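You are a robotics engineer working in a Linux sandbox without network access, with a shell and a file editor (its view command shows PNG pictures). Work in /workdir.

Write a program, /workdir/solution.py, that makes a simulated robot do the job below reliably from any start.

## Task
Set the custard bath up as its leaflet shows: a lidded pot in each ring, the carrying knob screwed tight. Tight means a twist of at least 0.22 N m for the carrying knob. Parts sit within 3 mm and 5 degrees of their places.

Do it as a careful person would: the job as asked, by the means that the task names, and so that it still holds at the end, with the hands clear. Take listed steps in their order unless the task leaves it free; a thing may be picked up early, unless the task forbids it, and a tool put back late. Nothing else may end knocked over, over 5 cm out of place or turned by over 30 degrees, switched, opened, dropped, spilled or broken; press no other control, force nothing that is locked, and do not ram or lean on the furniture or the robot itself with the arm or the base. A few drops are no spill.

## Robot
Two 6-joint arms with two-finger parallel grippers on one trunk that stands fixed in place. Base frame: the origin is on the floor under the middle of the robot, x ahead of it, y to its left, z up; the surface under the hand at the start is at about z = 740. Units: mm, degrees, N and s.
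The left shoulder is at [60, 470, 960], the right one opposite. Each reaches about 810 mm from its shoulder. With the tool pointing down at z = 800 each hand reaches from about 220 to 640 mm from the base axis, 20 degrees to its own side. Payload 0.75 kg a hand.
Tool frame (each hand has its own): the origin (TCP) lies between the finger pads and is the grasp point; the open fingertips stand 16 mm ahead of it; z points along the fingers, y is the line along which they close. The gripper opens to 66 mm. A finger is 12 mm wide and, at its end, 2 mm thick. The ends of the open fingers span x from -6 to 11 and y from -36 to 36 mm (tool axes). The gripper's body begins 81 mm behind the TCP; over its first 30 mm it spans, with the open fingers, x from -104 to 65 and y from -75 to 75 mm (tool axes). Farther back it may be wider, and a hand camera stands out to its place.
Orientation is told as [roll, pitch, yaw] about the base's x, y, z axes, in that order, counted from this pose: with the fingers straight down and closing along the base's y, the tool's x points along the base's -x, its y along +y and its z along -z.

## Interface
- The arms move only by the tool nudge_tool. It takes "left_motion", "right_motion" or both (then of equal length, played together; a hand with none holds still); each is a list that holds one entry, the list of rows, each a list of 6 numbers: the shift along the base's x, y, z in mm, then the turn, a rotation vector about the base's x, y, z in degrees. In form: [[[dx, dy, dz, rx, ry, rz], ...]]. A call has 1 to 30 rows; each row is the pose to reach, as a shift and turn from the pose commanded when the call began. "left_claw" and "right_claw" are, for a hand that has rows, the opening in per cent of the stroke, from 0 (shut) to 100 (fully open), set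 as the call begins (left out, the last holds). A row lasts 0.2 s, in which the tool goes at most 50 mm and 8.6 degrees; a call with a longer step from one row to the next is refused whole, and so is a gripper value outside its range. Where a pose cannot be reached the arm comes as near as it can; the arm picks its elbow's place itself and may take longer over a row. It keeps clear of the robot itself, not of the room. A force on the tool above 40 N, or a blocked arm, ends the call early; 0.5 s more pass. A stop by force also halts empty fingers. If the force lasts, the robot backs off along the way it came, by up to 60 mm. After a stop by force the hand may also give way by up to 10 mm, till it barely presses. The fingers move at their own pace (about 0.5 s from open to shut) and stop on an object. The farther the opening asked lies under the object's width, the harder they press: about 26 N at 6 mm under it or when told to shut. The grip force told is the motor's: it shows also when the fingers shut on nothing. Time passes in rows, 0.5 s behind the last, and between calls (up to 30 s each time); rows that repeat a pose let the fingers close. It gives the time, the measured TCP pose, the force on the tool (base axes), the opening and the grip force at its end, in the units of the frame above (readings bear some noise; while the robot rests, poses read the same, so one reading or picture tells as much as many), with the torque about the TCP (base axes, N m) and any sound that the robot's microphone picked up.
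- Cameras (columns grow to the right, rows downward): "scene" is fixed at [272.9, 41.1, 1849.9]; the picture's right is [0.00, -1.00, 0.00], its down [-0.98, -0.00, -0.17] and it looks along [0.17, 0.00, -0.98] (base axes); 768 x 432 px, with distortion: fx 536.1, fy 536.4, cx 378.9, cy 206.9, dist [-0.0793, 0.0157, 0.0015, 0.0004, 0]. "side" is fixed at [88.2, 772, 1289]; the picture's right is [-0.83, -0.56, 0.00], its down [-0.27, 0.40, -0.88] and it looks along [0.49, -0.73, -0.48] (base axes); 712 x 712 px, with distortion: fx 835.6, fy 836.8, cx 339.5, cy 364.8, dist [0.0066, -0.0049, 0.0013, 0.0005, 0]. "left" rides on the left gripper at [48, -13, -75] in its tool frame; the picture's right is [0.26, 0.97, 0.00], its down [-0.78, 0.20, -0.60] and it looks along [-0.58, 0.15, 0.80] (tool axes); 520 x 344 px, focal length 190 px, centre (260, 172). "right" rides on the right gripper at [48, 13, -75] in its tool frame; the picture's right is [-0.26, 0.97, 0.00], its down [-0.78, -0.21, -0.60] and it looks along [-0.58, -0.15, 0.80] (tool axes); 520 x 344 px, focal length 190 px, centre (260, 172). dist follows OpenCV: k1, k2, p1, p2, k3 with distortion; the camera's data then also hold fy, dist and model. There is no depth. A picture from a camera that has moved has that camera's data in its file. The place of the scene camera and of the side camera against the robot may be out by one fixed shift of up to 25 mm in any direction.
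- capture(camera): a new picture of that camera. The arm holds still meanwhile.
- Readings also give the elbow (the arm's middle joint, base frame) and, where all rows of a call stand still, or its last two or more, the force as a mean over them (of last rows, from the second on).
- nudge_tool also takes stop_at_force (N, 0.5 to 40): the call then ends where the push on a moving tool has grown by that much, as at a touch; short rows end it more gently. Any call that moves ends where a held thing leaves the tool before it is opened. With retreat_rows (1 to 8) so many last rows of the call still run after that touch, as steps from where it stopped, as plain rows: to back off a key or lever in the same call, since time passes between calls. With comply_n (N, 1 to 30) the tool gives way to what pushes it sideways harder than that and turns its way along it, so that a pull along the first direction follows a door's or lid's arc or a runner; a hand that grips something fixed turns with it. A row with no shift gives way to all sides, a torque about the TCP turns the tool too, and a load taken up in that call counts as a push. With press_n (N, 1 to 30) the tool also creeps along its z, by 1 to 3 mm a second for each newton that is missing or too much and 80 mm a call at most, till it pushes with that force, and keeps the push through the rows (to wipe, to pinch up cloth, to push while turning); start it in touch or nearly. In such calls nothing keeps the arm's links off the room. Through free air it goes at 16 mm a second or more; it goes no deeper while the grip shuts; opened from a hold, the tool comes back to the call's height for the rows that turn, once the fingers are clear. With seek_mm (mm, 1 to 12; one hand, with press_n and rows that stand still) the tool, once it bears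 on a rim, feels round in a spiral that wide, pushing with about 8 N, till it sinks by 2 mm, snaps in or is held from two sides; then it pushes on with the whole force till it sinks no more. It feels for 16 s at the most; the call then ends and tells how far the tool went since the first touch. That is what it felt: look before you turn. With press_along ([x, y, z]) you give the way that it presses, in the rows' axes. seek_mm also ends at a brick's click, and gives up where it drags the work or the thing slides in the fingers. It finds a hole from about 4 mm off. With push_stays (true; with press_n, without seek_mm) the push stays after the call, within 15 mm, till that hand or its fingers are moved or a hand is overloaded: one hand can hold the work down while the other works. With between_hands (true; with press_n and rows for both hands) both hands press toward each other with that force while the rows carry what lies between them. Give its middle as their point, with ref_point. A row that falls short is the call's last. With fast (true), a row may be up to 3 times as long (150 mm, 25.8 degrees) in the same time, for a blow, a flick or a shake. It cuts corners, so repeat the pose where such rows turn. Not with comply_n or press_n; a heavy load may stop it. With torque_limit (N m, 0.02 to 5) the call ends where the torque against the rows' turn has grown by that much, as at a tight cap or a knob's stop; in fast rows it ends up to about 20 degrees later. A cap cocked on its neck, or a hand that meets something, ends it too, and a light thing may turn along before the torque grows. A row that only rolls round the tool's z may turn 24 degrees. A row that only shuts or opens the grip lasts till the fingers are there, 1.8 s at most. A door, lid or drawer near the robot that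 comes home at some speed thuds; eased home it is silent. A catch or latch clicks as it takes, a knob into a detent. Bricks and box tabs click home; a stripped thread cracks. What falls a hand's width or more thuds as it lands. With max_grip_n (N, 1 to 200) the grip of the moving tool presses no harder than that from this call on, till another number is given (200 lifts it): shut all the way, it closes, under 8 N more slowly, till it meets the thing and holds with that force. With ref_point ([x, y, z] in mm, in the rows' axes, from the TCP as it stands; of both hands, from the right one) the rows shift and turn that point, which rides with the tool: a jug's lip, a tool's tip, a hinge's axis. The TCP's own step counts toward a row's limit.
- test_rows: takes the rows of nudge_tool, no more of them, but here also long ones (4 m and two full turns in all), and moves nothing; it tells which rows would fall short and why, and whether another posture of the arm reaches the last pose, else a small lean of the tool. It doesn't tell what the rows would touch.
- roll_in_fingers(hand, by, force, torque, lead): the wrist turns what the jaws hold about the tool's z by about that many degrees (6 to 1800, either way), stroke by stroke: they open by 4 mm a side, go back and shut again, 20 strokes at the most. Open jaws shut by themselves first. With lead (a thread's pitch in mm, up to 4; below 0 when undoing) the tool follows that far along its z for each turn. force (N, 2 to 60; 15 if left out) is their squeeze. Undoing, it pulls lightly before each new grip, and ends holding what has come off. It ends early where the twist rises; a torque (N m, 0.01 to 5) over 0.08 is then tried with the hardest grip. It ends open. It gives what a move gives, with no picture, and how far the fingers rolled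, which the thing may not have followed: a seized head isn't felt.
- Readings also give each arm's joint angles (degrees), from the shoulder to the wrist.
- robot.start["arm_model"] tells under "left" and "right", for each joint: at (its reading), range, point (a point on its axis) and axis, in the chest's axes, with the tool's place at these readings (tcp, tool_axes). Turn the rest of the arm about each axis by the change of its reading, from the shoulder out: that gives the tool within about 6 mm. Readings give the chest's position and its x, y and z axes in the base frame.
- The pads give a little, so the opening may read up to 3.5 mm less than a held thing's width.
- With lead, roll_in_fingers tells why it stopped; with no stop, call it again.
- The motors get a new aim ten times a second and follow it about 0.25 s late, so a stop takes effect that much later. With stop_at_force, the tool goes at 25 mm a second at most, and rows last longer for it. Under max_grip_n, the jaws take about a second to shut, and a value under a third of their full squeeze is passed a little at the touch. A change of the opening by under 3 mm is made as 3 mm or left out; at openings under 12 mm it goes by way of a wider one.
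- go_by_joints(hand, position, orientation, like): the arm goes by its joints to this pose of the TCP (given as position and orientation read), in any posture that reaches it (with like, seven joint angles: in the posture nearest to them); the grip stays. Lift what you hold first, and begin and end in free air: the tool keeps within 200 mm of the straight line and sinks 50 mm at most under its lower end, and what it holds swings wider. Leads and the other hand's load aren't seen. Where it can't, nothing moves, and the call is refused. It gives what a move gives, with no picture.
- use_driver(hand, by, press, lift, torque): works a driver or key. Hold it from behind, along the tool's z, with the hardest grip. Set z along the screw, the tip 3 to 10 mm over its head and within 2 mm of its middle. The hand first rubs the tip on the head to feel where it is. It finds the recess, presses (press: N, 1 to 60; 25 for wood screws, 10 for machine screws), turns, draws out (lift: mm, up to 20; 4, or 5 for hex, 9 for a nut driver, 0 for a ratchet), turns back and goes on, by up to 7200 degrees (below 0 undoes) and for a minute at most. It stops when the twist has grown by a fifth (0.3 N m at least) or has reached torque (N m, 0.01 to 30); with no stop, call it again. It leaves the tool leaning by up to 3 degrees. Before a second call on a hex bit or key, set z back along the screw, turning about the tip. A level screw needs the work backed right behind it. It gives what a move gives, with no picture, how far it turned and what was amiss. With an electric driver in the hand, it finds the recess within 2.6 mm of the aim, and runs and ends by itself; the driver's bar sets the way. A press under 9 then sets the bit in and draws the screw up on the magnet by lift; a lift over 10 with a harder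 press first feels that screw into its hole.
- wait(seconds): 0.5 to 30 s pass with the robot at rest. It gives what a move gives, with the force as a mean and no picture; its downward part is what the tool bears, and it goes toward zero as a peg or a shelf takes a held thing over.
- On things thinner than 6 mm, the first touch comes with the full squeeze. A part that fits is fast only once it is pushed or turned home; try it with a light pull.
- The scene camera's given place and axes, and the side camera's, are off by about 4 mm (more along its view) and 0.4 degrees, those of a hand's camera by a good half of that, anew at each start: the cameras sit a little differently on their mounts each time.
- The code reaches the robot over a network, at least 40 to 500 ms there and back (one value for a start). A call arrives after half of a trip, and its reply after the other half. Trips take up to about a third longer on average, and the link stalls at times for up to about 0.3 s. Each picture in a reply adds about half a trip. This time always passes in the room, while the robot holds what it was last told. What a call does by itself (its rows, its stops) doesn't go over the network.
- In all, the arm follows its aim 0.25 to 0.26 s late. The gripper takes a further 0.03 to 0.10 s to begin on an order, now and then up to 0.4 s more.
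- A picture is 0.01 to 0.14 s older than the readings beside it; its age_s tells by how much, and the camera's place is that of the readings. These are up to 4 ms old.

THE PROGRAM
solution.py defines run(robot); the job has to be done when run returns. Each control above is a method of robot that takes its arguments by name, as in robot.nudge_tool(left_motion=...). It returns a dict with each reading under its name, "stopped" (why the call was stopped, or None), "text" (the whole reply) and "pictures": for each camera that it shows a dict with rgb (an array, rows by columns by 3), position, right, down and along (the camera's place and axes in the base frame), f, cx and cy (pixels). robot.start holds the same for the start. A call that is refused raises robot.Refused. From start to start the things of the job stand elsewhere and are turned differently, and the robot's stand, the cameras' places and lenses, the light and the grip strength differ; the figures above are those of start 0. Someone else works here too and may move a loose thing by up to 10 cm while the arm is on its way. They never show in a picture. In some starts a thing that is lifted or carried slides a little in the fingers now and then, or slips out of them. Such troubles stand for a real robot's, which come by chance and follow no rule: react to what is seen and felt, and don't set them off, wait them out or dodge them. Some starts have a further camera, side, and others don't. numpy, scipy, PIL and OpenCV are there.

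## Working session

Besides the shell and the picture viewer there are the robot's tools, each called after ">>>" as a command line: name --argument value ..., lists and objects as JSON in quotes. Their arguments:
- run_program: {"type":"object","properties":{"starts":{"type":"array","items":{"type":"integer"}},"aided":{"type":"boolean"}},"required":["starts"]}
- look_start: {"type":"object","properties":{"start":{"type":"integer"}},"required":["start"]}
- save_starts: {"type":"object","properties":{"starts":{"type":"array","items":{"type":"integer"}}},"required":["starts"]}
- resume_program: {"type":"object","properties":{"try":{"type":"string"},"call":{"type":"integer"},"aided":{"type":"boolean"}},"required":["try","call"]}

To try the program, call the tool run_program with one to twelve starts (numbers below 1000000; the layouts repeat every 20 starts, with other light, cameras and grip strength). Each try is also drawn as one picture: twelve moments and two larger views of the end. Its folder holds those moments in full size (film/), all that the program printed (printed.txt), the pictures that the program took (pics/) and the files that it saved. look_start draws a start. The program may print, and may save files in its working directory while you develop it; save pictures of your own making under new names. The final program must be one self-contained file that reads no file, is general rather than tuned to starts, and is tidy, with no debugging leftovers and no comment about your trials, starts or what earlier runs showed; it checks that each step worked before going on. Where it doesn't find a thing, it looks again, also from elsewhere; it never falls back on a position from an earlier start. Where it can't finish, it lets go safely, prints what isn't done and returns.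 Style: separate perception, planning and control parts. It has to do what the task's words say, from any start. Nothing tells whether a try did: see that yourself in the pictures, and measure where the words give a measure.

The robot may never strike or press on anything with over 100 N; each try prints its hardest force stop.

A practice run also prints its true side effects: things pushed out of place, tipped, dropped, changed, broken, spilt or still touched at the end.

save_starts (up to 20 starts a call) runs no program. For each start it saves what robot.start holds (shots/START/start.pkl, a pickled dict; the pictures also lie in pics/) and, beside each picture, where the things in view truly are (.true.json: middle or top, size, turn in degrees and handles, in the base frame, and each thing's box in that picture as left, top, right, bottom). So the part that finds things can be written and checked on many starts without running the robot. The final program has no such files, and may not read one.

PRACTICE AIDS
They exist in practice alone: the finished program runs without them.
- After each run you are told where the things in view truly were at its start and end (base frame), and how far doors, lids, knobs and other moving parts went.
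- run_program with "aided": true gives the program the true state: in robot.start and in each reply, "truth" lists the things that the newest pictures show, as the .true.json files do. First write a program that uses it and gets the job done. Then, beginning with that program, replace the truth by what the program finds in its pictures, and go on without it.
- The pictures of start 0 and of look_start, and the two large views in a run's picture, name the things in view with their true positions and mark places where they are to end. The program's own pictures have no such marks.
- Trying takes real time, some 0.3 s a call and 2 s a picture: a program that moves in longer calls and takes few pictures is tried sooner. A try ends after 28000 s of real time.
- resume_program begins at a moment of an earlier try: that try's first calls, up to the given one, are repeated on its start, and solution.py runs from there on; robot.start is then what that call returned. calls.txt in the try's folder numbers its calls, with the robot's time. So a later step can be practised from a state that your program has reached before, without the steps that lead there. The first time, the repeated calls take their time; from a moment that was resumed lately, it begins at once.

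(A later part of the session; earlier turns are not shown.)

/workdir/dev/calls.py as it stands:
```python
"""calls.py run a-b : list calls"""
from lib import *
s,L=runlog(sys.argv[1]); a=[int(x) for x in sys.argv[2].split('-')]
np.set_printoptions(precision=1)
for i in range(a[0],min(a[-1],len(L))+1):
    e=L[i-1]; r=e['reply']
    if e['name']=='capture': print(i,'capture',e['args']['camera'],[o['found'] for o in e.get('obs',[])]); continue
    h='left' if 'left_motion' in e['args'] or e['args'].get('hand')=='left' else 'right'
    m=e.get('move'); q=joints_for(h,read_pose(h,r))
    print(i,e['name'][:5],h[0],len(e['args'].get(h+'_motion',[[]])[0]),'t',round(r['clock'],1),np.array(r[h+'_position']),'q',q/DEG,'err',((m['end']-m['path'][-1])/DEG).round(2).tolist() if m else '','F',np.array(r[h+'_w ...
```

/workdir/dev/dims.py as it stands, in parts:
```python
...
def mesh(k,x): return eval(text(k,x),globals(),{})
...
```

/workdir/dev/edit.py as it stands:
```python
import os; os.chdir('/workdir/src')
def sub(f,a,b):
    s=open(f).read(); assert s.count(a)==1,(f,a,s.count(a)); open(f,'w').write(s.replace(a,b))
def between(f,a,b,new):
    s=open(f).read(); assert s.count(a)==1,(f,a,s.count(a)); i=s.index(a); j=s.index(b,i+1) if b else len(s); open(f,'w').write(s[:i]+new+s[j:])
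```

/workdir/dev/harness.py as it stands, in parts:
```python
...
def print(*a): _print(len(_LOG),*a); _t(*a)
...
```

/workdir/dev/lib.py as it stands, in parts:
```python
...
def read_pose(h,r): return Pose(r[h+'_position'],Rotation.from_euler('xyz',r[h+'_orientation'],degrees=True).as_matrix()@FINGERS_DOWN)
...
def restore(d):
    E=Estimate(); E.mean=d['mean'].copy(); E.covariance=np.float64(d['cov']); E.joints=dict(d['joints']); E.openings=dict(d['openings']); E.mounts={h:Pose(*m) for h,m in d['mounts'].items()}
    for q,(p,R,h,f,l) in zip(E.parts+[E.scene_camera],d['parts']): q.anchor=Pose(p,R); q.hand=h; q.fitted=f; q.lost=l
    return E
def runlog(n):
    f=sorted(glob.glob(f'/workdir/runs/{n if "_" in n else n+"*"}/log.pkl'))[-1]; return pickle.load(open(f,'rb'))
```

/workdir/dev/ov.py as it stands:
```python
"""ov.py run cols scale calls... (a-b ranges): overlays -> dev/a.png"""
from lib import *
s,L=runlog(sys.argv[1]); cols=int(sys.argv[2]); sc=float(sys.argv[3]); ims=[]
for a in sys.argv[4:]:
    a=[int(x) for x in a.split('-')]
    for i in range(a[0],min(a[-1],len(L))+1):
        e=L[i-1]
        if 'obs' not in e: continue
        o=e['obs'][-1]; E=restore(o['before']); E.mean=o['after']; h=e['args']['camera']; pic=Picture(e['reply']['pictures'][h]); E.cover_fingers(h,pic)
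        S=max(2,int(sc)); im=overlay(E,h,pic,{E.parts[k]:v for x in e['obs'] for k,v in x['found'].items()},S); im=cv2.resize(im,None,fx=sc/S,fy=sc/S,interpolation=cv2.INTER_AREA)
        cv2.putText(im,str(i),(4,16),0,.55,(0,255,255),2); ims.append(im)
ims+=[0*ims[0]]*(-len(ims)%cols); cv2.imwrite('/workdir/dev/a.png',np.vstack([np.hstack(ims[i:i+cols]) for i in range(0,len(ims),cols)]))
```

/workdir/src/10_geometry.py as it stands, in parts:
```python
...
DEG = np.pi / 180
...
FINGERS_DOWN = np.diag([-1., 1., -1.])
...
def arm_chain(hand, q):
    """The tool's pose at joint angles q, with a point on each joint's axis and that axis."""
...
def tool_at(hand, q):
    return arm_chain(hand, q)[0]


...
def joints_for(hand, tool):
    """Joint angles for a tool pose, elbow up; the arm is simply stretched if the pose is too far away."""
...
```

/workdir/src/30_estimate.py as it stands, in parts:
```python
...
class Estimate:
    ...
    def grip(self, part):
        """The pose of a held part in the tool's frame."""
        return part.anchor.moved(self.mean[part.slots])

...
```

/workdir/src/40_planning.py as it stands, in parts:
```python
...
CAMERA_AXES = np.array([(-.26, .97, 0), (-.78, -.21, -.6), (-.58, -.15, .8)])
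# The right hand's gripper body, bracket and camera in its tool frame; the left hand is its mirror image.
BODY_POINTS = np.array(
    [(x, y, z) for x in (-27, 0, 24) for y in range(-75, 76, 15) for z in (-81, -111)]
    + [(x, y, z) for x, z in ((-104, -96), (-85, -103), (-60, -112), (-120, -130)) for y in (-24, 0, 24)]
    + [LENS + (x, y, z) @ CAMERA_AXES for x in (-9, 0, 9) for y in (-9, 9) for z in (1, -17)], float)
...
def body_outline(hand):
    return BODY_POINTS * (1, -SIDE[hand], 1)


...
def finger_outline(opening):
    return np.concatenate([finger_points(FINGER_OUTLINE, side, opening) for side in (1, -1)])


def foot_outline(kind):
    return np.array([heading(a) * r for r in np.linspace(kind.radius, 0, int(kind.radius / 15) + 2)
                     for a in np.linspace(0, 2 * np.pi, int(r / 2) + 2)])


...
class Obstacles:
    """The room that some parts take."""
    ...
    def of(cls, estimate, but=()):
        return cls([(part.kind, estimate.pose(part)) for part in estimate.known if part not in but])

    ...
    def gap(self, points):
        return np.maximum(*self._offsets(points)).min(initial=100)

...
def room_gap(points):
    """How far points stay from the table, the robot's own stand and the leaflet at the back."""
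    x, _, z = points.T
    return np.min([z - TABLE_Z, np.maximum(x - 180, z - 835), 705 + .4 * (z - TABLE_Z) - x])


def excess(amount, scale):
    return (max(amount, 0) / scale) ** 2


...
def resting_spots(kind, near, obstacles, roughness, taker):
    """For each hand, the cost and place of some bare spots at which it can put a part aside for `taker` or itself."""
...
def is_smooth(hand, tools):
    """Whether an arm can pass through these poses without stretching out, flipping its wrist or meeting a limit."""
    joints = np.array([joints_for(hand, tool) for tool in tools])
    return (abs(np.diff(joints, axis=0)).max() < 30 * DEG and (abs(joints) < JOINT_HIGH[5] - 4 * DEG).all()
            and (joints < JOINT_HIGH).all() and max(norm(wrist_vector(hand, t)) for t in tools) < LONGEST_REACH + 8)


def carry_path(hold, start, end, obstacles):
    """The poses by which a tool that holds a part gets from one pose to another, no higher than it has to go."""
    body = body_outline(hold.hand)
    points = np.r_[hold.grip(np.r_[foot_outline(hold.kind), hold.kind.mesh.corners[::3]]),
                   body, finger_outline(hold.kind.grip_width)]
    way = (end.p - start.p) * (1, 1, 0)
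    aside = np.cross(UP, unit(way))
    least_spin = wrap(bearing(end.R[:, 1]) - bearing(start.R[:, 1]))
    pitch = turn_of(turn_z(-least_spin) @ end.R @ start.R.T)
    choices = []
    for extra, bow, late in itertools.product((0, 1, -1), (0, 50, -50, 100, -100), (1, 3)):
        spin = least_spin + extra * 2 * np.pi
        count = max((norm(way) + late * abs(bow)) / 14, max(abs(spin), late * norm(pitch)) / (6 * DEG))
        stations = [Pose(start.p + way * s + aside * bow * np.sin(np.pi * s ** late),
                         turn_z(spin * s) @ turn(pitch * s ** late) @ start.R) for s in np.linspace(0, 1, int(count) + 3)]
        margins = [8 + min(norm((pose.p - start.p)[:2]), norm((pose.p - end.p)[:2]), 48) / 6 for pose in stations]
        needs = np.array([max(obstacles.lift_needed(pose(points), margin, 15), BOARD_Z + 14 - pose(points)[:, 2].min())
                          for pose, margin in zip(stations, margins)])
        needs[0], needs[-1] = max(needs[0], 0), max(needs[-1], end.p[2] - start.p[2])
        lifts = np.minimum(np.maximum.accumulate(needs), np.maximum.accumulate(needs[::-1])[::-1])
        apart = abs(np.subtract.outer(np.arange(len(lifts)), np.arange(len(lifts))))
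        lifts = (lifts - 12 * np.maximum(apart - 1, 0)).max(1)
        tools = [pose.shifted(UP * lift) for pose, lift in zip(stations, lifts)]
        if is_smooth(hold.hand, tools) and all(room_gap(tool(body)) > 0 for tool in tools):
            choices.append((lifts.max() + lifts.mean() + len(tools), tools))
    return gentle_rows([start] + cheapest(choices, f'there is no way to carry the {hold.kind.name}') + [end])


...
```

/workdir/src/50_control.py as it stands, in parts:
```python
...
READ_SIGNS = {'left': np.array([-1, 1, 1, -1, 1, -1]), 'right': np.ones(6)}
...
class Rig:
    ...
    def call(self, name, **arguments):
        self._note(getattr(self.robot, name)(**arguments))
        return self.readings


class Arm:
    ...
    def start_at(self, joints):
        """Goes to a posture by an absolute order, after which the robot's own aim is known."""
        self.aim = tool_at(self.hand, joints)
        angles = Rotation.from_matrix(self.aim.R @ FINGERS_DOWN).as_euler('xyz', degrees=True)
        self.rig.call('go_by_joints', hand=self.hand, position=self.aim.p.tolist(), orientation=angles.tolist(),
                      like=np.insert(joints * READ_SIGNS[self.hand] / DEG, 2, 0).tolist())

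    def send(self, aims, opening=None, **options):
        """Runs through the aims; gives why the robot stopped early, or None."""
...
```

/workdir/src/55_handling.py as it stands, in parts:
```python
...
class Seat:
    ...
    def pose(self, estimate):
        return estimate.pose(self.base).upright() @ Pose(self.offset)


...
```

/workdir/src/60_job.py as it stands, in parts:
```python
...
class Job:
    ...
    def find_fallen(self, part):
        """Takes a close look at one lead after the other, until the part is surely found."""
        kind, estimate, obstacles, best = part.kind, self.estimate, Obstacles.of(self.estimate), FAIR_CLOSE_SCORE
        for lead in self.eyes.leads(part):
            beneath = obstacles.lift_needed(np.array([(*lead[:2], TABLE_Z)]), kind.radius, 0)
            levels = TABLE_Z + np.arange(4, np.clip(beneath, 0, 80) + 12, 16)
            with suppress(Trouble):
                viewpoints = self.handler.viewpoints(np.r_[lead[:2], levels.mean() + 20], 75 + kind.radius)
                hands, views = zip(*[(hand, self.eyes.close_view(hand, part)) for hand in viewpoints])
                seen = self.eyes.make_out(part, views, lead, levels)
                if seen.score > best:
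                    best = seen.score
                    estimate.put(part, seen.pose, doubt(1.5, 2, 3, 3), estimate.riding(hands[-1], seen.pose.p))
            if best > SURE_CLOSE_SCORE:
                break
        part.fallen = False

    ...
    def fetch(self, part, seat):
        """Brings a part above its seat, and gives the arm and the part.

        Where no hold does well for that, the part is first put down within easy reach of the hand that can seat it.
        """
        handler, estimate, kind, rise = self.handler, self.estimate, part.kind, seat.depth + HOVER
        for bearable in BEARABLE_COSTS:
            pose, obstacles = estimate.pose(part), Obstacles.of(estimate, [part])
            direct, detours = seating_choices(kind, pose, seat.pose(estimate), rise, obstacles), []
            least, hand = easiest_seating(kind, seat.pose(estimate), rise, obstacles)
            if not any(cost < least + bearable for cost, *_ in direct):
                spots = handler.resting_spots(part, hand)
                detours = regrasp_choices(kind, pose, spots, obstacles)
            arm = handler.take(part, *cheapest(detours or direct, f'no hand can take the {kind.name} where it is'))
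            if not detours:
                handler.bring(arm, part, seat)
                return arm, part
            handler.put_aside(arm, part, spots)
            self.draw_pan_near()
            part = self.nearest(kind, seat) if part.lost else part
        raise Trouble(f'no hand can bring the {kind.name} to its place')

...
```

```bash
cd /workdir/dev; python calls.py 022_start10 104-126 | cut -c1-190; python calls.py 022_start10 437-440| cut -c1-190;  python calls.py 022_start10 466-476| cut -c1-190; sed -n '/^102/,/^130/p;/^422/,/^500/p' ../runs/022_start10/trace.txt | head -60 | cut -c1-200
```

```text
104 nudge l 5 t 208.7 [347.2 -42.3 898.3] q [-63.   36.6  69.4   8.2  53.1 154. ] err [0.11, 0.26, -0.26, -0.05, -0.08, -0.11] F [ 5.9 -8.  -0.4] w 27.3 
105 capture left [{0: True, 1: True, 6: True}]
106 nudge l 5 t 210.5 [346.3 -41.2 885.9] q [-63.1  37.3  70.3   8.8  51.9 153.4] err [0.09, -0.04, 0.02, -0.17, 0.17, 0.27] F [-1.   3.2 -1.6] w 27.3 
107 capture left [{0: True, 1: True, 6: True}]
108 nudge l 5 t 212.4 [345.9 -42.6 874. ] q [-63.3  38.   71.7   9.6  49.3 152.1] err [-0.05, 0.17, -0.25, 0.0, -0.22, -0.09] F [  5.9 -12.4  -0.5] w 27.3 
109 nudge l 4 t 213.8 [344.8 -41.2 865.7] q [-63.5  38.4  72.6  10.3  48.3 151.5] err [-0.2, -0.1, 0.07, 0.35, -0.01, -0.3] F [-0.4  3.5 -1.3] w 27.3 
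110 nudge l 4 t 215.2 [346.6 -42.5 863.3] q [-63.4  38.7  72.7  10.3  47.3 151.3] err [-0.08, -0.54, -0.33, 0.12, 0.23, -0.03] F [-4.6 10.  -0.4] w 27.3 
111 capture left [{0: True, 1: True, 6: True}]
112 nudge l 6 t 217.4 [346.7 -44.6 893.9] q [-63.4  36.8  70.    9.4  51.6 153. ] err [-0.01, 0.36, -0.42, 0.05, -0.07, 0.16] F [  7.9 -15.5  -0.3] w 27.3 
113 capture left [{0: True, 1: True, 6: True}]
114 nudge l 4 t 219.1 [346.6 -41.4 886.9] q [-63.4  37.3  70.3   9.9  51.9 152.2] err [0.08, -0.09, -0.1, -0.08, 0.16, -0.15] F [ 3.  -3.5 -0.3] w 27.3 
115 capture left [{0: True, 1: True, 6: True}]
116 nudge l 5 t 220.9 [345.8 -42.6 873.5] q [-63.6  38.1  71.7  10.6  49.4 151.4] err [-0.11, 0.26, -0.38, 0.2, -0.04, -0.15] F [ 1.2 -1.5 -3.5] w 27.3 
117 nudge l 4 t 222.3 [346.3 -42.1 866.1] q [-63.5  38.5  72.5  10.9  48.  151.3] err [-0.04, -0.02, -0.13, 0.16, -0.24, 0.11] F [  4.3 -10.   -0.1] w 27.3 
118 nudge l 5 t 224.0 [346.7 -42.7 863.7] q [-63.5  38.6  72.9  11.1  47.1 150.9] err [-0.05, -0.64, -0.23, 0.06, 0.04, 0.16] F [-0.5  0.1  4.8] w 27.3 
119 capture left [{0: True, 1: True, 6: True}]
120 nudge l 6 t 226.1 [345.9 -42.8 895.6] q [-63.5  36.1  71.1  10.1  51.  152.4] err [-0.01, -0.29, 0.35, 0.09, -0.3, -0.06] F [-2.8  7.  -2.2] w 27.3 
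121 capture left [{0: True, 1: True, 6: True}]
122 nudge l 4 t 227.8 [345.5 -42.3 886.1] q [-63.5  37.2  70.7  10.1  51.4 152.1] err [-0.1, -0.04, -0.01, 0.11, 0.01, -0.21] F [-1.3  2.4 -0.3] w 27.3 
123 capture left [{0: True, 1: True, 6: True}]
124 nudge l 5 t 229.7 [345.7 -41.9 875.9] q [-63.5  37.6  72.1  10.3  49.1 151.9] err [-0.07, -0.13, -0.11, 0.1, -0.09, 0.14] F [ 3.2 -5.9  0.6] w 27.3 
125 nudge l 5 t 231.3 [346.1 -41.9 866. ] q [-63.4  38.3  72.9  10.5  47.5 151.5] err [-0.02, -0.1, 0.07, 0.01, -0.44, 0.2] F [  5.4 -12.3   0. ] w 27.3 
126 nudge l 5 t 233.0 [346.8 -40.9 858.4] q [-63.3  39.   73.2  10.7  46.8 151. ] err [0.05, -0.19, -0.11, -0.04, 0.06, 0.12] F [-1.2  2.1 -2.2] w 27.3 
437 nudge r 16 t 823.5 [283.4 145.  828.6] q [  59.    53.8   79.   114.2   43.5 -133.5] err [0.0, 0.14, 0.01, -0.5, 0.23, 0.53] F [-1.9 -1.7 -1.9] w 51.4 
438 nudge r 6 t 825.4 [279.2 146.3 811.4] q [  59.5   56.1   78.3  116.2   44.  -136.1] err [0.46, -0.06, 0.35, 0.01, 0.14, 0.03] F [-0.7 -2.3 -1. ] w 51.4 
439 nudge r 4 t 826.8 [279.1 147.7 806.4] q [  59.5   57.1   77.6  117.    44.3 -137.3] err [0.54, -0.36, 0.29, 0.14, 0.17, -0.25] F [-2.1 -1.6  0.6] w 51.4 
440 nudge r 2 t 827.8 [279.  147.7 806.5] q [  59.5   57.1   77.6  116.9   44.4 -137.2] err  F [ 0.8  3.1 -3.8] w 51.4 
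466 nudge l 6 t 878.6 [273.1 135.8 796.1] q [-55.7  23.6 112.5  -5.4  40.2   8.1] err [0.05, 0.44, -0.15, -0.02, 0.17, 0.12] F [-0.9  0.9 -3.6] w 66.0 
467 nudge l 3 t 879.8 [273.1 135.  797.7] q [-55.7  23.3 112.5  -5.6  40.1   8.2] err [0.05, 0.18, -0.09, -0.21, 0.08, 0.27] F [-1.1  2.  -2.8] w 66.0 
468 nudge l 4 t 881.4 [273.1 135.  797.8] q [-55.8  23.3 112.5  -5.4  40.1   8.1] err  F [-1.6  1.1 -0.8] w 51.2 
469 nudge l 5 t 883.1 [272.1 136.  812. ] q [-55.7  21.2 112.5  -5.7  42.3   8.3] err [0.11, 0.08, 0.37, -0.27, -0.39, 0.3] F [ 0.  -0.3 -3.6] w 51.2 
470 capture left [{0: True, 12: True, 1: True, 10: True, 4: True}]
471 nudge l 20 t 885.9 [219.4  93.2 818.1] q [-65.6  22.5 108.7  -4.3  45.1  -3.5] err  F [-3.8 10.2  0.1] w 51.2 
472 go_by l 0 t 886.7 [219.4  93.5 818.2] q [-65.5  22.5 108.6  -4.3  45.3  -3.7] err [-3.65, -18.23, 43.12, -0.19, -24.4, -0.74] F [-0.5  2.4 -3.2] w 51.2 
473 nudge l 20 t 888.2 [217.9  89.  820.7] q [-66.   22.9 107.3  -4.1  46.6  -4.5] err  F [-3.1 12.   0.8] w 51.2 
474 go_by l 0 t 889.0 [217.7  89.5 820.9] q [-66.   22.9 107.1  -4.2  47.   -4.6] err [-4.13, -17.79, 41.64, 0.04, -22.7, -1.69] F [-0.5  2.5 -3.1] w 51.2 
475 nudge l 20 t 890.5 [217.   86.2 821.7] q [-66.4  23.5 106.   -3.7  48.1  -5.6] err  F [-2.4 12.2  0.3] w 51.2 
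476 go_by l 0 t 891.3 [216.9  87.4 821.4] q [-66.4  23.5 106.   -3.6  48.4  -5.9] err [-4.51, -17.23, 40.48, 0.57, -21.32, -3.0] F [-1.4  3.9 -3.2] w 51.2 
422   made out pot [ 344. -174.  816.] tilt 80 score 0.38 true [386.0, -21.0, 783.0] 0
432   at pot right lean 17 az 340 q [36.2 57.8 51.9  6.8 54.7 73.2] [516.4 -49.4 765.2]
433   pinch pot 51.4
439    ! ['the right forearm leant on something, up to 5 N']
443   seek pot False
443   seek pan False
445   seek pot False
445   seek pan False
445   aside pot [275.5 142.4 747.1] 20 lost
449   leads [289. 102. 750.] [271. 141. 750.] [276.1 130.2 779. ] [275.5 142.4 750. ]
457   made out pot [274. 131. 770.] tilt 0 score 0.80 true [271.0, 132.0, 769.0] 0
467   at pot left lean 5 az 300 q [-55.7  23.3 112.5  -5.6  40.1   8.2] [274.2 133.2 740.6]
468   pinch pot 51.2
471    ! ["left hand out of reach, approached as far as the arm can: row 8 (row 8: the arm would meet the robot's body; short by 19.0 mm and 0.0 degrees)"]
473    ! ["left hand out of reach, approached as far as the arm can: row 3 (row 3: the arm would meet the robot's body; short by 3.0 mm and 0.0 degrees)"]
475    ! ["left hand out of reach, approached as far as the arm can: row 3 (row 3: the arm would meet the robot's body; short by 10.0 mm and 0.0 degrees)"]
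476 the left arm was stopped as it carried the pot; trying again
483   seek pan False
483   aside pot [339.3 170.5 741.1] 0 
483 STEP 9 set pot 2 in its ring t 903
493   at pot left lean 5 az 310 q [-45.1  24.7 109.7  -5.5  41.4   8.7] [339.1 170.3 740.8]
494   pinch pot 51.2
501   lined pot off [-0.8 -0.3 38. ] tilt 0.3
505   sunk True pot off [-1.6  0.9 -0.3] tilt 0.1
510   lined pot off [-1.  -1.  38.3] tilt 0.2
514   sunk True pot off [-0.5  1.3 -0.3] tilt 0.1
519   set pot off [-1.1  1.8  0.2] tilt 0.5
519 STEP 10 set pot 3 in its ring t 954
530   at pot right lean 5 az 40 q [ 19.3  24.9 107.    4.6  44.8 -21.5] [ 449.9 -320.9  750.4]
531   pinch pot 51.4
542   lined pot off [ 0.9  1.  41.9] tilt 0.1
546   sunk True pot off [-0.8 -0.6 -0.6] tilt 0.1
551   set pot off [ 0.  -1.1  0. ] tilt 0.2
551 STEP 11 set pot 4 in its ring t 998
562   at pot right lean 5 az 10 q [  8.4  21.6 112.9   1.9  42.   -0.7] [ 449.4 -405.8  750.3]
563   pinch pot 51.0
570   lined pot off [ 0.8  0.7 39.7] tilt 0.2
574   sunk True pot off [ 0.2 -0.6  0.1] tilt 0.1
579   set pot off [0.5 0.1 0.4] tilt 0.3
579 STEP 12 put the lid on pot 1 t 1042
590   at lid left lean 15 az 0 q [-35.4  29.8 105.   11.5  35.  -45.3] [441.2 220.5 749.7]
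591   pinch lid 15.5
596 FIXTURE let go lid 0.11 [447. 205. 767.] from pan [100. 264.  27.]
596 the lid slipped out of the fingers; trying again
596 STEP 12 put the lid on pot 1 t 1069
599   leads [445. 204. 750.] [445.1 204.9 765. ] [447.4 203.7 750. ]
607   made out lid [445. 205. 766.] tilt 0 score 0.94 true [443.0, 203.0, 765.0] 0
616   at lid left lean 15 az 300 q [-29.6  30.7 103.  -18.4  34.5  44.2] [445.2 205.6 750.5]
617   pinch lid 15.3
624   lined lid off [ 0.3  0.7 10.5] tilt 0.3
625   sunk True lid off [-0.7  1.3 -0. ] tilt 0.2
630   set lid off [-0.8  1.4  0.1] tilt 0.1
630 STEP 13 put the lid on pot 2 t 1128
641   at lid left lean 5 az 330 q [-27.7  43.4  76.8  -5.   55.8   5.8] [515.8 212.4 749.7]
642   pinch lid 15.3
649   lined lid off [-1.4 -1.  10.6] tilt 0.3
650   sunk True lid off [-0.2 -1.7  0.1] tilt 0.2
655   set lid off [-0.4 -1.   0.8] tilt 0.1
655 STEP 14 put the lid on pot 3 t 1167
666   at lid left lean 0 az 340 q [-21.3  30.  103.   -5.1  48.1   2.2] [444.8 305.1 750.3]
```

```bash
cd /workdir/dev; cat > /tmp/k.py <<'E'
import sys; sys.path.insert(0,'/workdir/dev')
from lib import *
def limb(h,q):
    tool,P,_=arm_chain(h,q); return np.r_[np.linspace(tool((0,0,-130)),P[3],4),np.linspace(P[3],P[2],13)]
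for run in sys.argv[1:]:
    s,L=runlog(run); E=None; out=[]
    for i,e in enumerate(L):
        if 'obs' in e: o=e['obs'][-1]; E=restore(o['before']); E.mean=o['after']
        if E and 'move' in e:
            h=e['move']['hand']; O=Obstacles.of(E,[p for p in E.parts if p.hand]); P=limb(h,e['move']['end']); g=[O.gap(p[None]) for p in P]; out.append((round(min(g)),i+1,h,int(np.argmin(g))))
    print(run,sorted(out)[:6])
E
python /tmp/k.py 022_start10 022_start9 022_start17 022_start8 020_start3 020_start11
```

```text
022_start10 [(16, 437, 'right', 3), (20, 438, 'right', 3), (20, 442, 'right', 3), (21, 439, 'right', 3), (37, 444, 'right', 2), (51, 79, 'left', 0)]
022_start9 [(46, 78, 'left', 0), (50, 291, 'right', 0), (51, 77, 'left', 0), (52, 892, 'right', 0), (54, 894, 'right', 0), (56, 141, 'left', 0)]
022_start17 [(25, 404, 'right', 3), (25, 405, 'right', 3), (33, 403, 'right', 3), (38, 104, 'left', 0), (40, 738, 'right', 0), (41, 734, 'right', 0)]
022_start8 [(37, 587, 'right', 0), (41, 585, 'right', 0), (45, 79, 'left', 0), (47, 583, 'right', 0), (51, 78, 'left', 0), (56, 115, 'left', 0)]
020_start3 [(40, 91, 'left', 0), (49, 90, 'left', 0), (50, 557, 'right', 0), (51, 555, 'right', 0), (54, 124, 'left', 0), (54, 125, 'left', 0)]
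020_start11 [(37, 578, 'right', 0), (39, 580, 'right', 0), (44, 576, 'right', 0), (47, 78, 'left', 0), (50, 77, 'left', 0), (59, 389, 'right', 0)]
```

```bash
cd /workdir/dev; python calls.py 022_start9 237-258 | cut -c1-190; sed -n '/^231/,/^320/p' ../runs/022_start9/trace.txt | cut -c1-160 | head -24;  sed -n '/^356/,/^450/p' ../runs/022_start17/trace.txt | cut -c1-160 | head -24; python mo.py 022_start9:465 022_start7:205
```

```text
237 capture right [{0: True, 12: True, 1: True, 11: True}]
238 nudge r 6 t 443.1 [ 243.7 -207.   800.7] q [  22.    30.2  143.3   97.1   62.  -170.1] err [0.05, 0.06, -0.06, 0.08, 0.01, 0.24] F [ 2.9  0.1 -4. ] w 41.6 
239 capture right [{0: True, 12: True, 11: True}]
240 nudge r 8 t 444.8 [ 237.6 -191.3  782. ] q [  25.9   35.4  142.   103.3   63.  -174.8] err [-2.65, -2.85, 1.4, -3.96, -0.24, 3.31] F [-3.2 -2.5  5.2] w 41.6 
241 nudge r 10 t 447.5 [ 237.9 -189.8  904.1] q [  26.2    5.5  144.7   88.6   60.1 -143.8] err [0.24, 0.51, -0.09, 0.26, -0.07, -0.13] F [-0.4  0.5 -3.2] w 41.6 
242 nudge r 20 t 452.0 [ 252.3 -384.8  925.3] q [  6.  -19.1 139.   20.6  67.  -33.2] err  F [-0.2 -0.2 -6.3] w 41.6 
243 nudge r 10 t 454.6 [ 260.  -469.   949.8] q [  0.3 -26.8 137.3  -0.   69.2   0.4] err [0.29, -0.21, 0.19, -0.0, -0.28, 0.39] F [-3.9 -0.1 -2.2] w 41.6 
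244 capture scene []
245 nudge r 18 t 459.6 [ 240.3 -177.7  859. ] q [ 34.8  12.  130.2  59.6  52.8  48. ] err [0.42, 0.33, -0.18, 0.03, -0.3, 0.23] F [ 2.9  3.4 -3.3] w 41.6 
246 capture right [{12: True, 1: True, 11: True, 6: True}]
247 nudge r 6 t 461.5 [ 256.1 -203.6  826.6] q [ 29.2  18.3 129.6  58.2  53.7  39.7] err [0.38, -0.01, -0.07, 0.21, 0.06, 0.36] F [ 0.5 -0.6 -0.3] w 41.6 
248 capture right [{0: True, 12: True, 1: True, 11: True, 6: True}]
249 nudge r 5 t 463.2 [ 251.5 -193.8  800.5] q [ 31.6  22.8 129.7  62.6  49.6  35.8] err [-0.18, 0.02, 0.08, 0.25, -0.29, -0.23] F [ 0.8  0.5 -0.9] w 41.6 
250 capture right [{0: True, 12: True, 11: True}]
251 nudge r 8 t 465.6 [ 238.7 -179.3  766.8] q [ 35.4  29.  129.2  69.2  45.7  30.6] err [-0.01, 0.18, 0.36, 0.49, -0.2, -0.21] F [-2.6 -2.7 -1.9] w 41.6 
252 nudge r 3 t 466.7 [ 240.9 -176.8  768.4] q [ 35.4  29.  128.7  69.4  45.9  29.9] err [-0.0, 0.2, -0.12, 0.63, 0.09, -0.87] F [-0.9 -0.8  0.6] w 41.6 
253 nudge r 4 t 468.3 [ 240.9 -175.6  771.1] q [ 35.4  28.6 128.6  69.3  46.3  31. ] err  F [-4.  -1.9  6.8] w 19.2 
254 nudge r 5 t 469.9 [ 240.4 -175.7  785.3] q [ 35.5  25.7 129.2  67.4  47.   33.9] err [0.09, 0.19, 0.21, 0.51, -0.37, -0.49] F [-1.4 -1.5 -1.7] w 19.2 
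255 capture right [{12: True, 0: True, 1: True, 11: True}]
256 nudge r 20 t 475.0 [ 348.6 -281.3  793.1] q [ 57.5  27.7 124.5 -60.4  54.9 145.8] err  F [1.5 0.8 3.3] w 19.2 
257 nudge r 4 t 476.4 [ 348.7 -282.4  791.8] q [ 57.7  28.2 124.6 -61.1  55.3 146.2] err [0.1, 0.31, -0.28, -0.21, 0.1, 0.33] F [ 0.  -1.8 -2.9] w 19.2 
258 nudge r 6 t 478.1 [ 348.3 -282.6  774.1] q [ 57.7  31.6 124.  -62.6  54.2 149.3] err [0.1, 0.28, -0.46, 0.19, 0.38, 0.02] F [-0.6 -0.4 -0.3] w 19.2 
231   made out knob [ 239. -168.  756.] tilt 163 score 0.72 true [235.0, -169.0, 754.0] 180
235   seek knob False
240    ! ["right hand out of reach, approached as far as the arm can: row 5 (row 5: the arm would meet the robot's body; short by 9.0 mm and 1.0 degrees)"]
240 it found no way there; nothing moved; trying again
240 STEP 6 start the knob on its thread t 445
252   at knob right lean 42 az 270 q [ 35.4  29.  128.7  69.4  45.9  29.9] [ 237.1 -169.4  769.4]
253   pinch knob 19.2
263   seek knob True
263   seek pan False
263   aside knob [ 357.1 -270.5  759.8] 88 lost
267   leads [ 373. -285.  750.] [ 370.  -278.   764.5] [ 357.1 -270.5  750. ]
274   made out knob [ 370. -281.  759.] tilt 90 score 0.82 true [368.0, -281.0, 759.0] 90
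284   at knob right lean 20 az 320 q [ 20.4  31.4 109.2  21.7  52.6  40.7] [ 358.5 -271.9  757.9]
285   pinch knob 36.5
295   seek knob False
295   seek pan False
297   seek pan False
297   aside knob [ 357.9 -343.   739.9] 0 lost
301   leads [ 358. -345.  750.] [ 357.  -340.   764.5] [ 357.9 -343.   750. ]
308   made out knob [ 358. -344.  755.] tilt 1 score 0.91 true [356.0, -345.0, 754.0] 0
319   at knob right lean 0 az 20 q [ 22.7  20.4 127.3   0.4  32.4   2.2] [ 357.4 -344.2  740.4]
320   pinch knob 36.4
356   made out pot [ 531. -119.  766.] tilt 89 score 0.75 true [531.0, -118.0, 766.0] 89
365   at pot right lean 3 az 0 q [34.5 65.3 34.8  1.8 77.3 46.3] [ 502.7 -114.6  763.8]
366   pinch pot 51.0
367 there is no way to carry the pot; trying again
371   seek pan False
371 STEP 8 set pot 1 in its ring t 681
385 something stops the fingers at the pot; trying again
385 STEP 8 set pot 1 in its ring t 705
398   at pot right lean 23 az 10 q [27.2 59.6 49.9 26.9 64.6 27.7] [ 504.5 -111.9  764.2]
399   pinch pot 51.1
409   seek pot False
409   seek pan False
411   seek pot False
411   seek pan False
411   aside pot [282.2 140.6 747.5] 20 lost
415   leads [ 535. -126.  750.] [283. 117. 750.] [279.6 126.8 779. ] [282.2 140.6 750. ]
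423   made out pot [ 541. -140.  772.] tilt 60 score 0.33 true [538.0, -225.0, 779.0] 0
434   made out pot [281. 126. 770.] tilt 0 score 0.87 true [281.0, 129.0, 769.0] 0
444   at pot left lean 15 az 260 q [-52.4  22.8 115.4 -17.2  33.1  63. ] [281.3 127.4 740.2]
445   pinch pot 51.4
452   lined pot off [-1.   1.2 37.5] tilt 0.3
456   sunk True pot off [ 0.4 -0.4 -0.4] tilt 0.2
461   set pot off [ 0.4 -0.2 -0.4] tilt 0.4
461 STEP 9 set pot 2 in its ring t 848
022_start9 465 pot [ 234. -225.  764.] tilt 85 az -120 0.79 0.87 0.69 0.87 0.71
022_start7 205 knob [ 401. -106.  769.] tilt 57 az 137 0.78 0.87 0.77 0.88 0.7
```

View /workdir/dev/a.png

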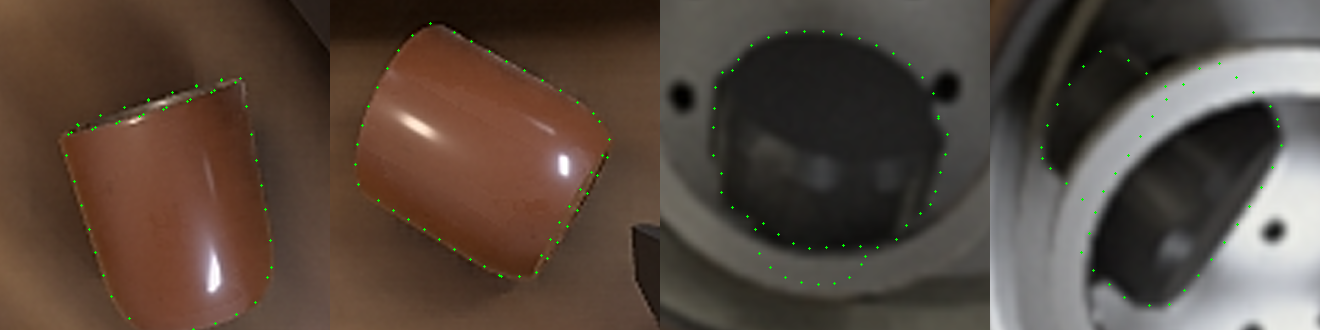

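```bash
cd /workdir/dev; sed -n '/^465/,/^600/p' ../runs/022_start9/trace.txt | cut -c1-160 | head -28; python calls.py 022_start9 473-492 | cut -c1-130;  python ov.py 022_start9 3 .8 472-492
```

```text
465   made out pot [ 234. -225.  764.] tilt 85 score 0.79 true [233.0, -225.0, 765.0] 87
474   at pot right lean 36 az 230 q [ 51.   35.2 106.8   4.5  74.  -15.7] [ 248.8 -199.3  762.5]
475   pinch pot 51.0
485   seek pot False
487   seek pot False
487   aside pot [284.9 100.5 761. ] 90 lost
491   leads [277. 150. 750.] [ 562. -234.  750.] [284.9 100.5 750. ]
499   made out pot [274. 162. 768.] tilt 179 score 0.79
510   at pot left lean 50 az 320 q [-37.1  49.9  87.4 -35.1  85.5 154.1] [275.4 161.2 797.8]
511   pinch pot 51.4
521   seek pot False
521   seek pan False
523   seek pot False
523   seek pan False
523   aside pot [317.2 171.6 765.8] 90 lost
527   leads [364. 201. 750.] [ 562. -237.  750.] [317.2 171.6 750. ]
533   made out pot [360. 211. 765.] tilt 89 score 0.81 true [358.0, 212.0, 765.0] 88
538   seek pot False
543   at pot left lean 48 az 40 q [-18.1  44.7  93.  -42.8  77.1 145. ] [338.5 192.9 764.3]
544   pinch pot 51.1
552   lined pot off [-0.1  0.2 40.1] tilt 0.4
556   sunk True pot off [ 1.4 -0.1  0.8] tilt 0.4
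563   lined pot off [ 1.6  0.1 40. ] tilt 0.7
567   sunk True pot off [-0.4  1.  -0.1] tilt 0.2
572   lined pot off [-0.4 -0.4 39.2] tilt 0.9
576   sunk True pot off [ 0.4 -0.1  0. ] tilt 0.3
581   set pot off [2.1 0.7 0.3] tilt 1.7
581 STEP 10 set pot 3 in its ring t 1066
473 nudge r 10 t 873.2 [ 231.3 -234.7  773.6] q [ 51.   35.3 106.4   4.5  74.3 -15.8] err [-0.05, 0.22, -0.44, 0.2, 0.29, -0.1] F 
474 nudge r 3 t 874.3 [ 230.2 -235.8  773. ] q [ 51.   35.2 106.8   4.5  74.  -15.7] err [-0.02, 0.11, -0.07, 0.19, 0.01, -0.01] F
475 nudge r 4 t 875.9 [ 229.7 -236.7  773.6] q [ 51.   35.1 107.    4.5  74.1 -15.7] err  F [4.4 7.6 0.1] w 51.0 
476 nudge r 5 t 877.5 [ 228.5 -237.8  788.8] q [ 51.   32.9 107.4   4.4  76.2 -15.6] err [0.04, 0.05, 0.25, 0.01, -0.09, -0.03] F 
477 capture right [{9: True}]
478 nudge r 20 t 882.5 [157.5 -18.9 855.9] q [64.1 30.  93.8 37.8 62.9 59.7] err  F [ -4.2 -10.6   3.2] w 50.7 
479 nudge r 20 t 887.1 [278.3 137.7 794. ] q [ 65.1  55.5  57.1  24.7  43.6 130.9] err [-0.0, 0.1, 0.35, -0.51, -0.26, 0.43] F [-4
480 nudge r 5 t 888.7 [278.8 139.6 779.3] q [ 65.1  57.3  56.7  25.7  42.1 129.6] err [-0.04, 0.11, -0.3, -0.39, 0.06, 0.45] F [ 4
481 nudge r 4 t 890.0 [277.4 137.9 767.8] q [ 65.1  58.4  56.9  26.3  41.4 128.8] err [-0.03, 0.17, 0.01, -0.23, 0.2, 0.15] F [-4.
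482 nudge r 2 t 891.0 [277.3 138.3 768.1] q [ 65.1  58.4  56.8  26.4  41.5 128.6] err  F [ 0.6  1.8 -1.9] w 50.6 
483 nudge r 4 t 892.4 [277.6 138.2 768.6] q [ 65.1  58.2  57.   26.5  41.2 128.4] err  F [ 4.2  7.8 -2.1] w 64.6 
484 nudge r 6 t 894.1 [278.2 138.6 797.5] q [ 65.1  55.3  57.   24.9  43.8 130.4] err [-0.0, 0.17, -0.12, -0.12, -0.16, -0.01] F [
485 capture right [{0: True, 9: False}, {9: False}]
486 nudge r 6 t 896.3 [279.5 139.9 830.2] q [ 65.1  52.5  55.9  23.2  47.1 132.8] err [-0.01, 0.02, -0.55, -0.33, 0.24, 0.45] F [ 
487 capture right [{0: True, 9: False, 3: True}, {9: False}]
488 nudge r 7 t 899.1 [279.7 141.7 909.4] q [ 65.1  47.6  49.9  20.3  56.7 137.4] err [0.01, -0.12, -0.26, 0.13, -0.15, -0.27] F [
489 nudge r 20 t 903.7 [ 337.5 -404.7  973.4] q [ 10.9 -14.3 122.4   3.7  67.3  23.4] err  F [ 8.1  1.3 -1.1] w 64.6 
490 nudge r 8 t 905.9 [ 258.8 -470.3  951.4] q [ -0.1 -27.2 137.3   0.   69.6  -0.3] err [-0.09, -0.68, 0.19, 0.0, 0.08, -0.29] F 
491 capture scene []
492 nudge l 20 t 911.3 [283.1 134.7 864.4] q [-55.7  24.9  94.3  -1.5  72.1   6.3] err  F [-5.7  8.7  0.9] w 41.2 
```

View /workdir/dev/a.png

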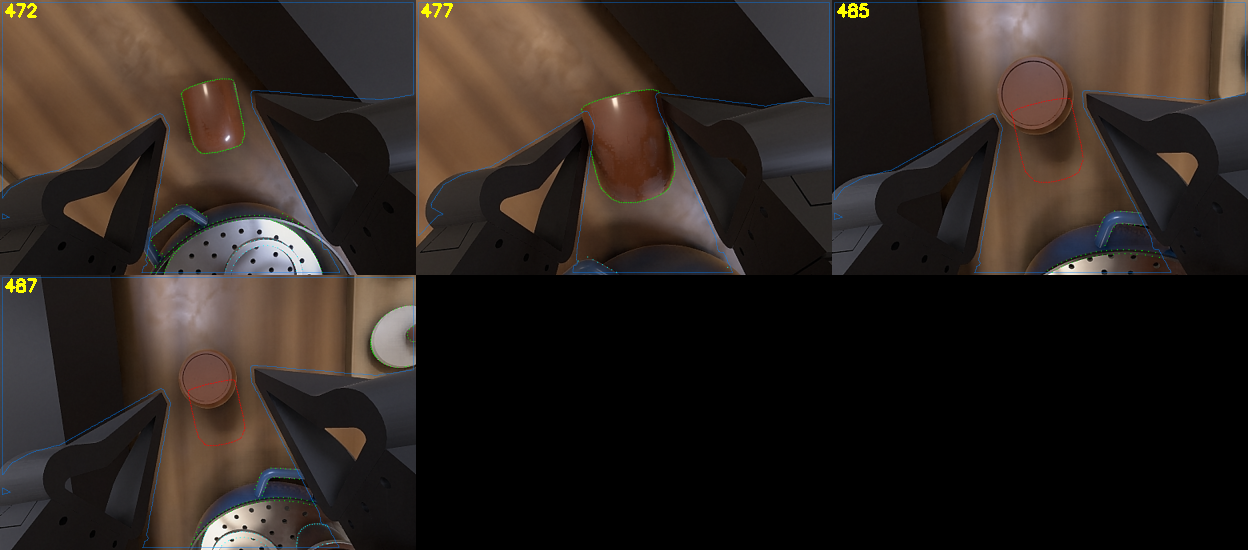

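```bash
cd /workdir/dev; python - <<'E'
from edit import *
sub('40_planning.py',"# The right hand's gripper body, bracket and camera","# The right hand's gripper body, wrist, bracket and camera")
sub('40_planning.py',"    + [(x, y, z) for x, z in ((-104, -96)","    + [(x, y, z) for x in (-22, 22) for y in (-22, 22) for z in (-160, -190, -220)]\n    + [(x, y, z) for x, z in ((-104, -96)")
sub('40_planning.py',"""    body = body_outline(hold.hand)
    points = np.r_[hold.grip(np.r_[foot_outline(hold.kind), hold.kind.mesh.corners[::3]]),
                   body, finger_outline(hold.kind.grip_width)]
""","""    body = np.r_[body_outline(hold.hand), finger_outline(hold.kind.grip_width)]
    points = np.r_[body, hold.grip(np.r_[foot_outline(hold.kind), hold.kind.mesh.corners[::3]])]
""")
sub('40_planning.py',"""        if is_smooth(hold.hand, tools) and all(room_gap(tool(body)) > 0 for tool in tools):
            choices.append((lifts.max() + lifts.mean() + len(tools), tools))
""","""        room = min(room_gap(tool(points)) for tool in tools)
        if room > 0 and is_smooth(hold.hand, tools):
            choices.append((lifts.max() + lifts.mean() + len(tools) + excess(12 - room, 1), tools))
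""")
sub('40_planning.py',"""    body = np.r_[body_outline(hold.hand), finger_outline(hold.kind.grip_width)]
    points = np.r_[body, hold.grip(np.r_[foot_outline(hold.kind), hold.kind.mesh.corners[::3]])]
""","""    points = np.r_[body_outline(hold.hand), finger_outline(hold.kind.grip_width),
                   hold.grip(np.r_[foot_outline(hold.kind), hold.kind.mesh.corners[::3]])]
""")
sub('60_job.py',"spots = handler.resting_spots(part, hand)","spots = handler.resting_spots(part, hand if pose.tilt < 30 * DEG else None)")
sub('60_job.py',"np.clip(beneath, 0, 80) + 12","max(beneath, 0) + 12")
sub('50_control.py',"""        self.aim = tool_at(self.hand, joints)
        angles = Rotation.from_matrix(self.aim.R @ FINGERS_DOWN).as_euler('xyz', degrees=True)
        self.rig.call('go_by_joints', hand=self.hand, position=self.aim.p.tolist(), orientation=angles.tolist(),
                      like=np.insert(joints * READ_SIGNS[self.hand] / DEG, 2, 0).tolist())
""","""        aim = tool_at(self.hand, joints)
        angles = Rotation.from_matrix(aim.R @ FINGERS_DOWN).as_euler('xyz', degrees=True)
        self.rig.call('go_by_joints', hand=self.hand, position=aim.p.tolist(), orientation=angles.tolist(),
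                      like=np.insert(joints * READ_SIGNS[self.hand] / DEG, 2, 0).tolist())
        self.aim = aim
""")
E
python - <<'E'
from lib import *
s,L=runlog('022_start10'); E=None
for i,e in enumerate(L[:476]):
    if 'obs' in e: o=e['obs'][-1]; E=restore(o['before']); E.mean=o['after']
    if i+1 in (471,473,475):
        t=read_pose('left',e['reply']); q=joints_for('left',t); T=E.tool('left',q)
        print([round(room_gap(x(P)),1) for x in (t,T) for P in (body_outline('left'),finger_outline(51))], t.p,T.p)
s,L=runlog('022_start9'); t=read_pose('right',L[239]['reply']); print([round(room_gap(t(P)),1) for P in (body_outline('right'),finger_outline(41))])
E
awk 'length>120{print FILENAME": "FNR": "length}' ../src/*.py
```

```text
[np.float64(48.5), np.float64(0.2), np.float64(45.3), np.float64(-1.8)] [219.4  93.2 818.1] [221.97  89.41 816.17]
[np.float64(51.8), np.float64(-1.2), np.float64(48.4), np.float64(0.4)] [217.9  89.  820.7] [220.69  85.23 818.72]
[np.float64(53.6), np.float64(-2.0), np.float64(50.1), np.float64(0.5)] [217.   86.2 821.7] [220.01  82.42 819.71]
[np.float64(-2.0), np.float64(19.3)]
../src/20_picture.py: 234: 121
../src/35_eyes.py: 93: 121
../src/40_planning.py: 158: 122
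../src/40_planning.py: 352: 122
../src/40_planning.py: 388: 121
```

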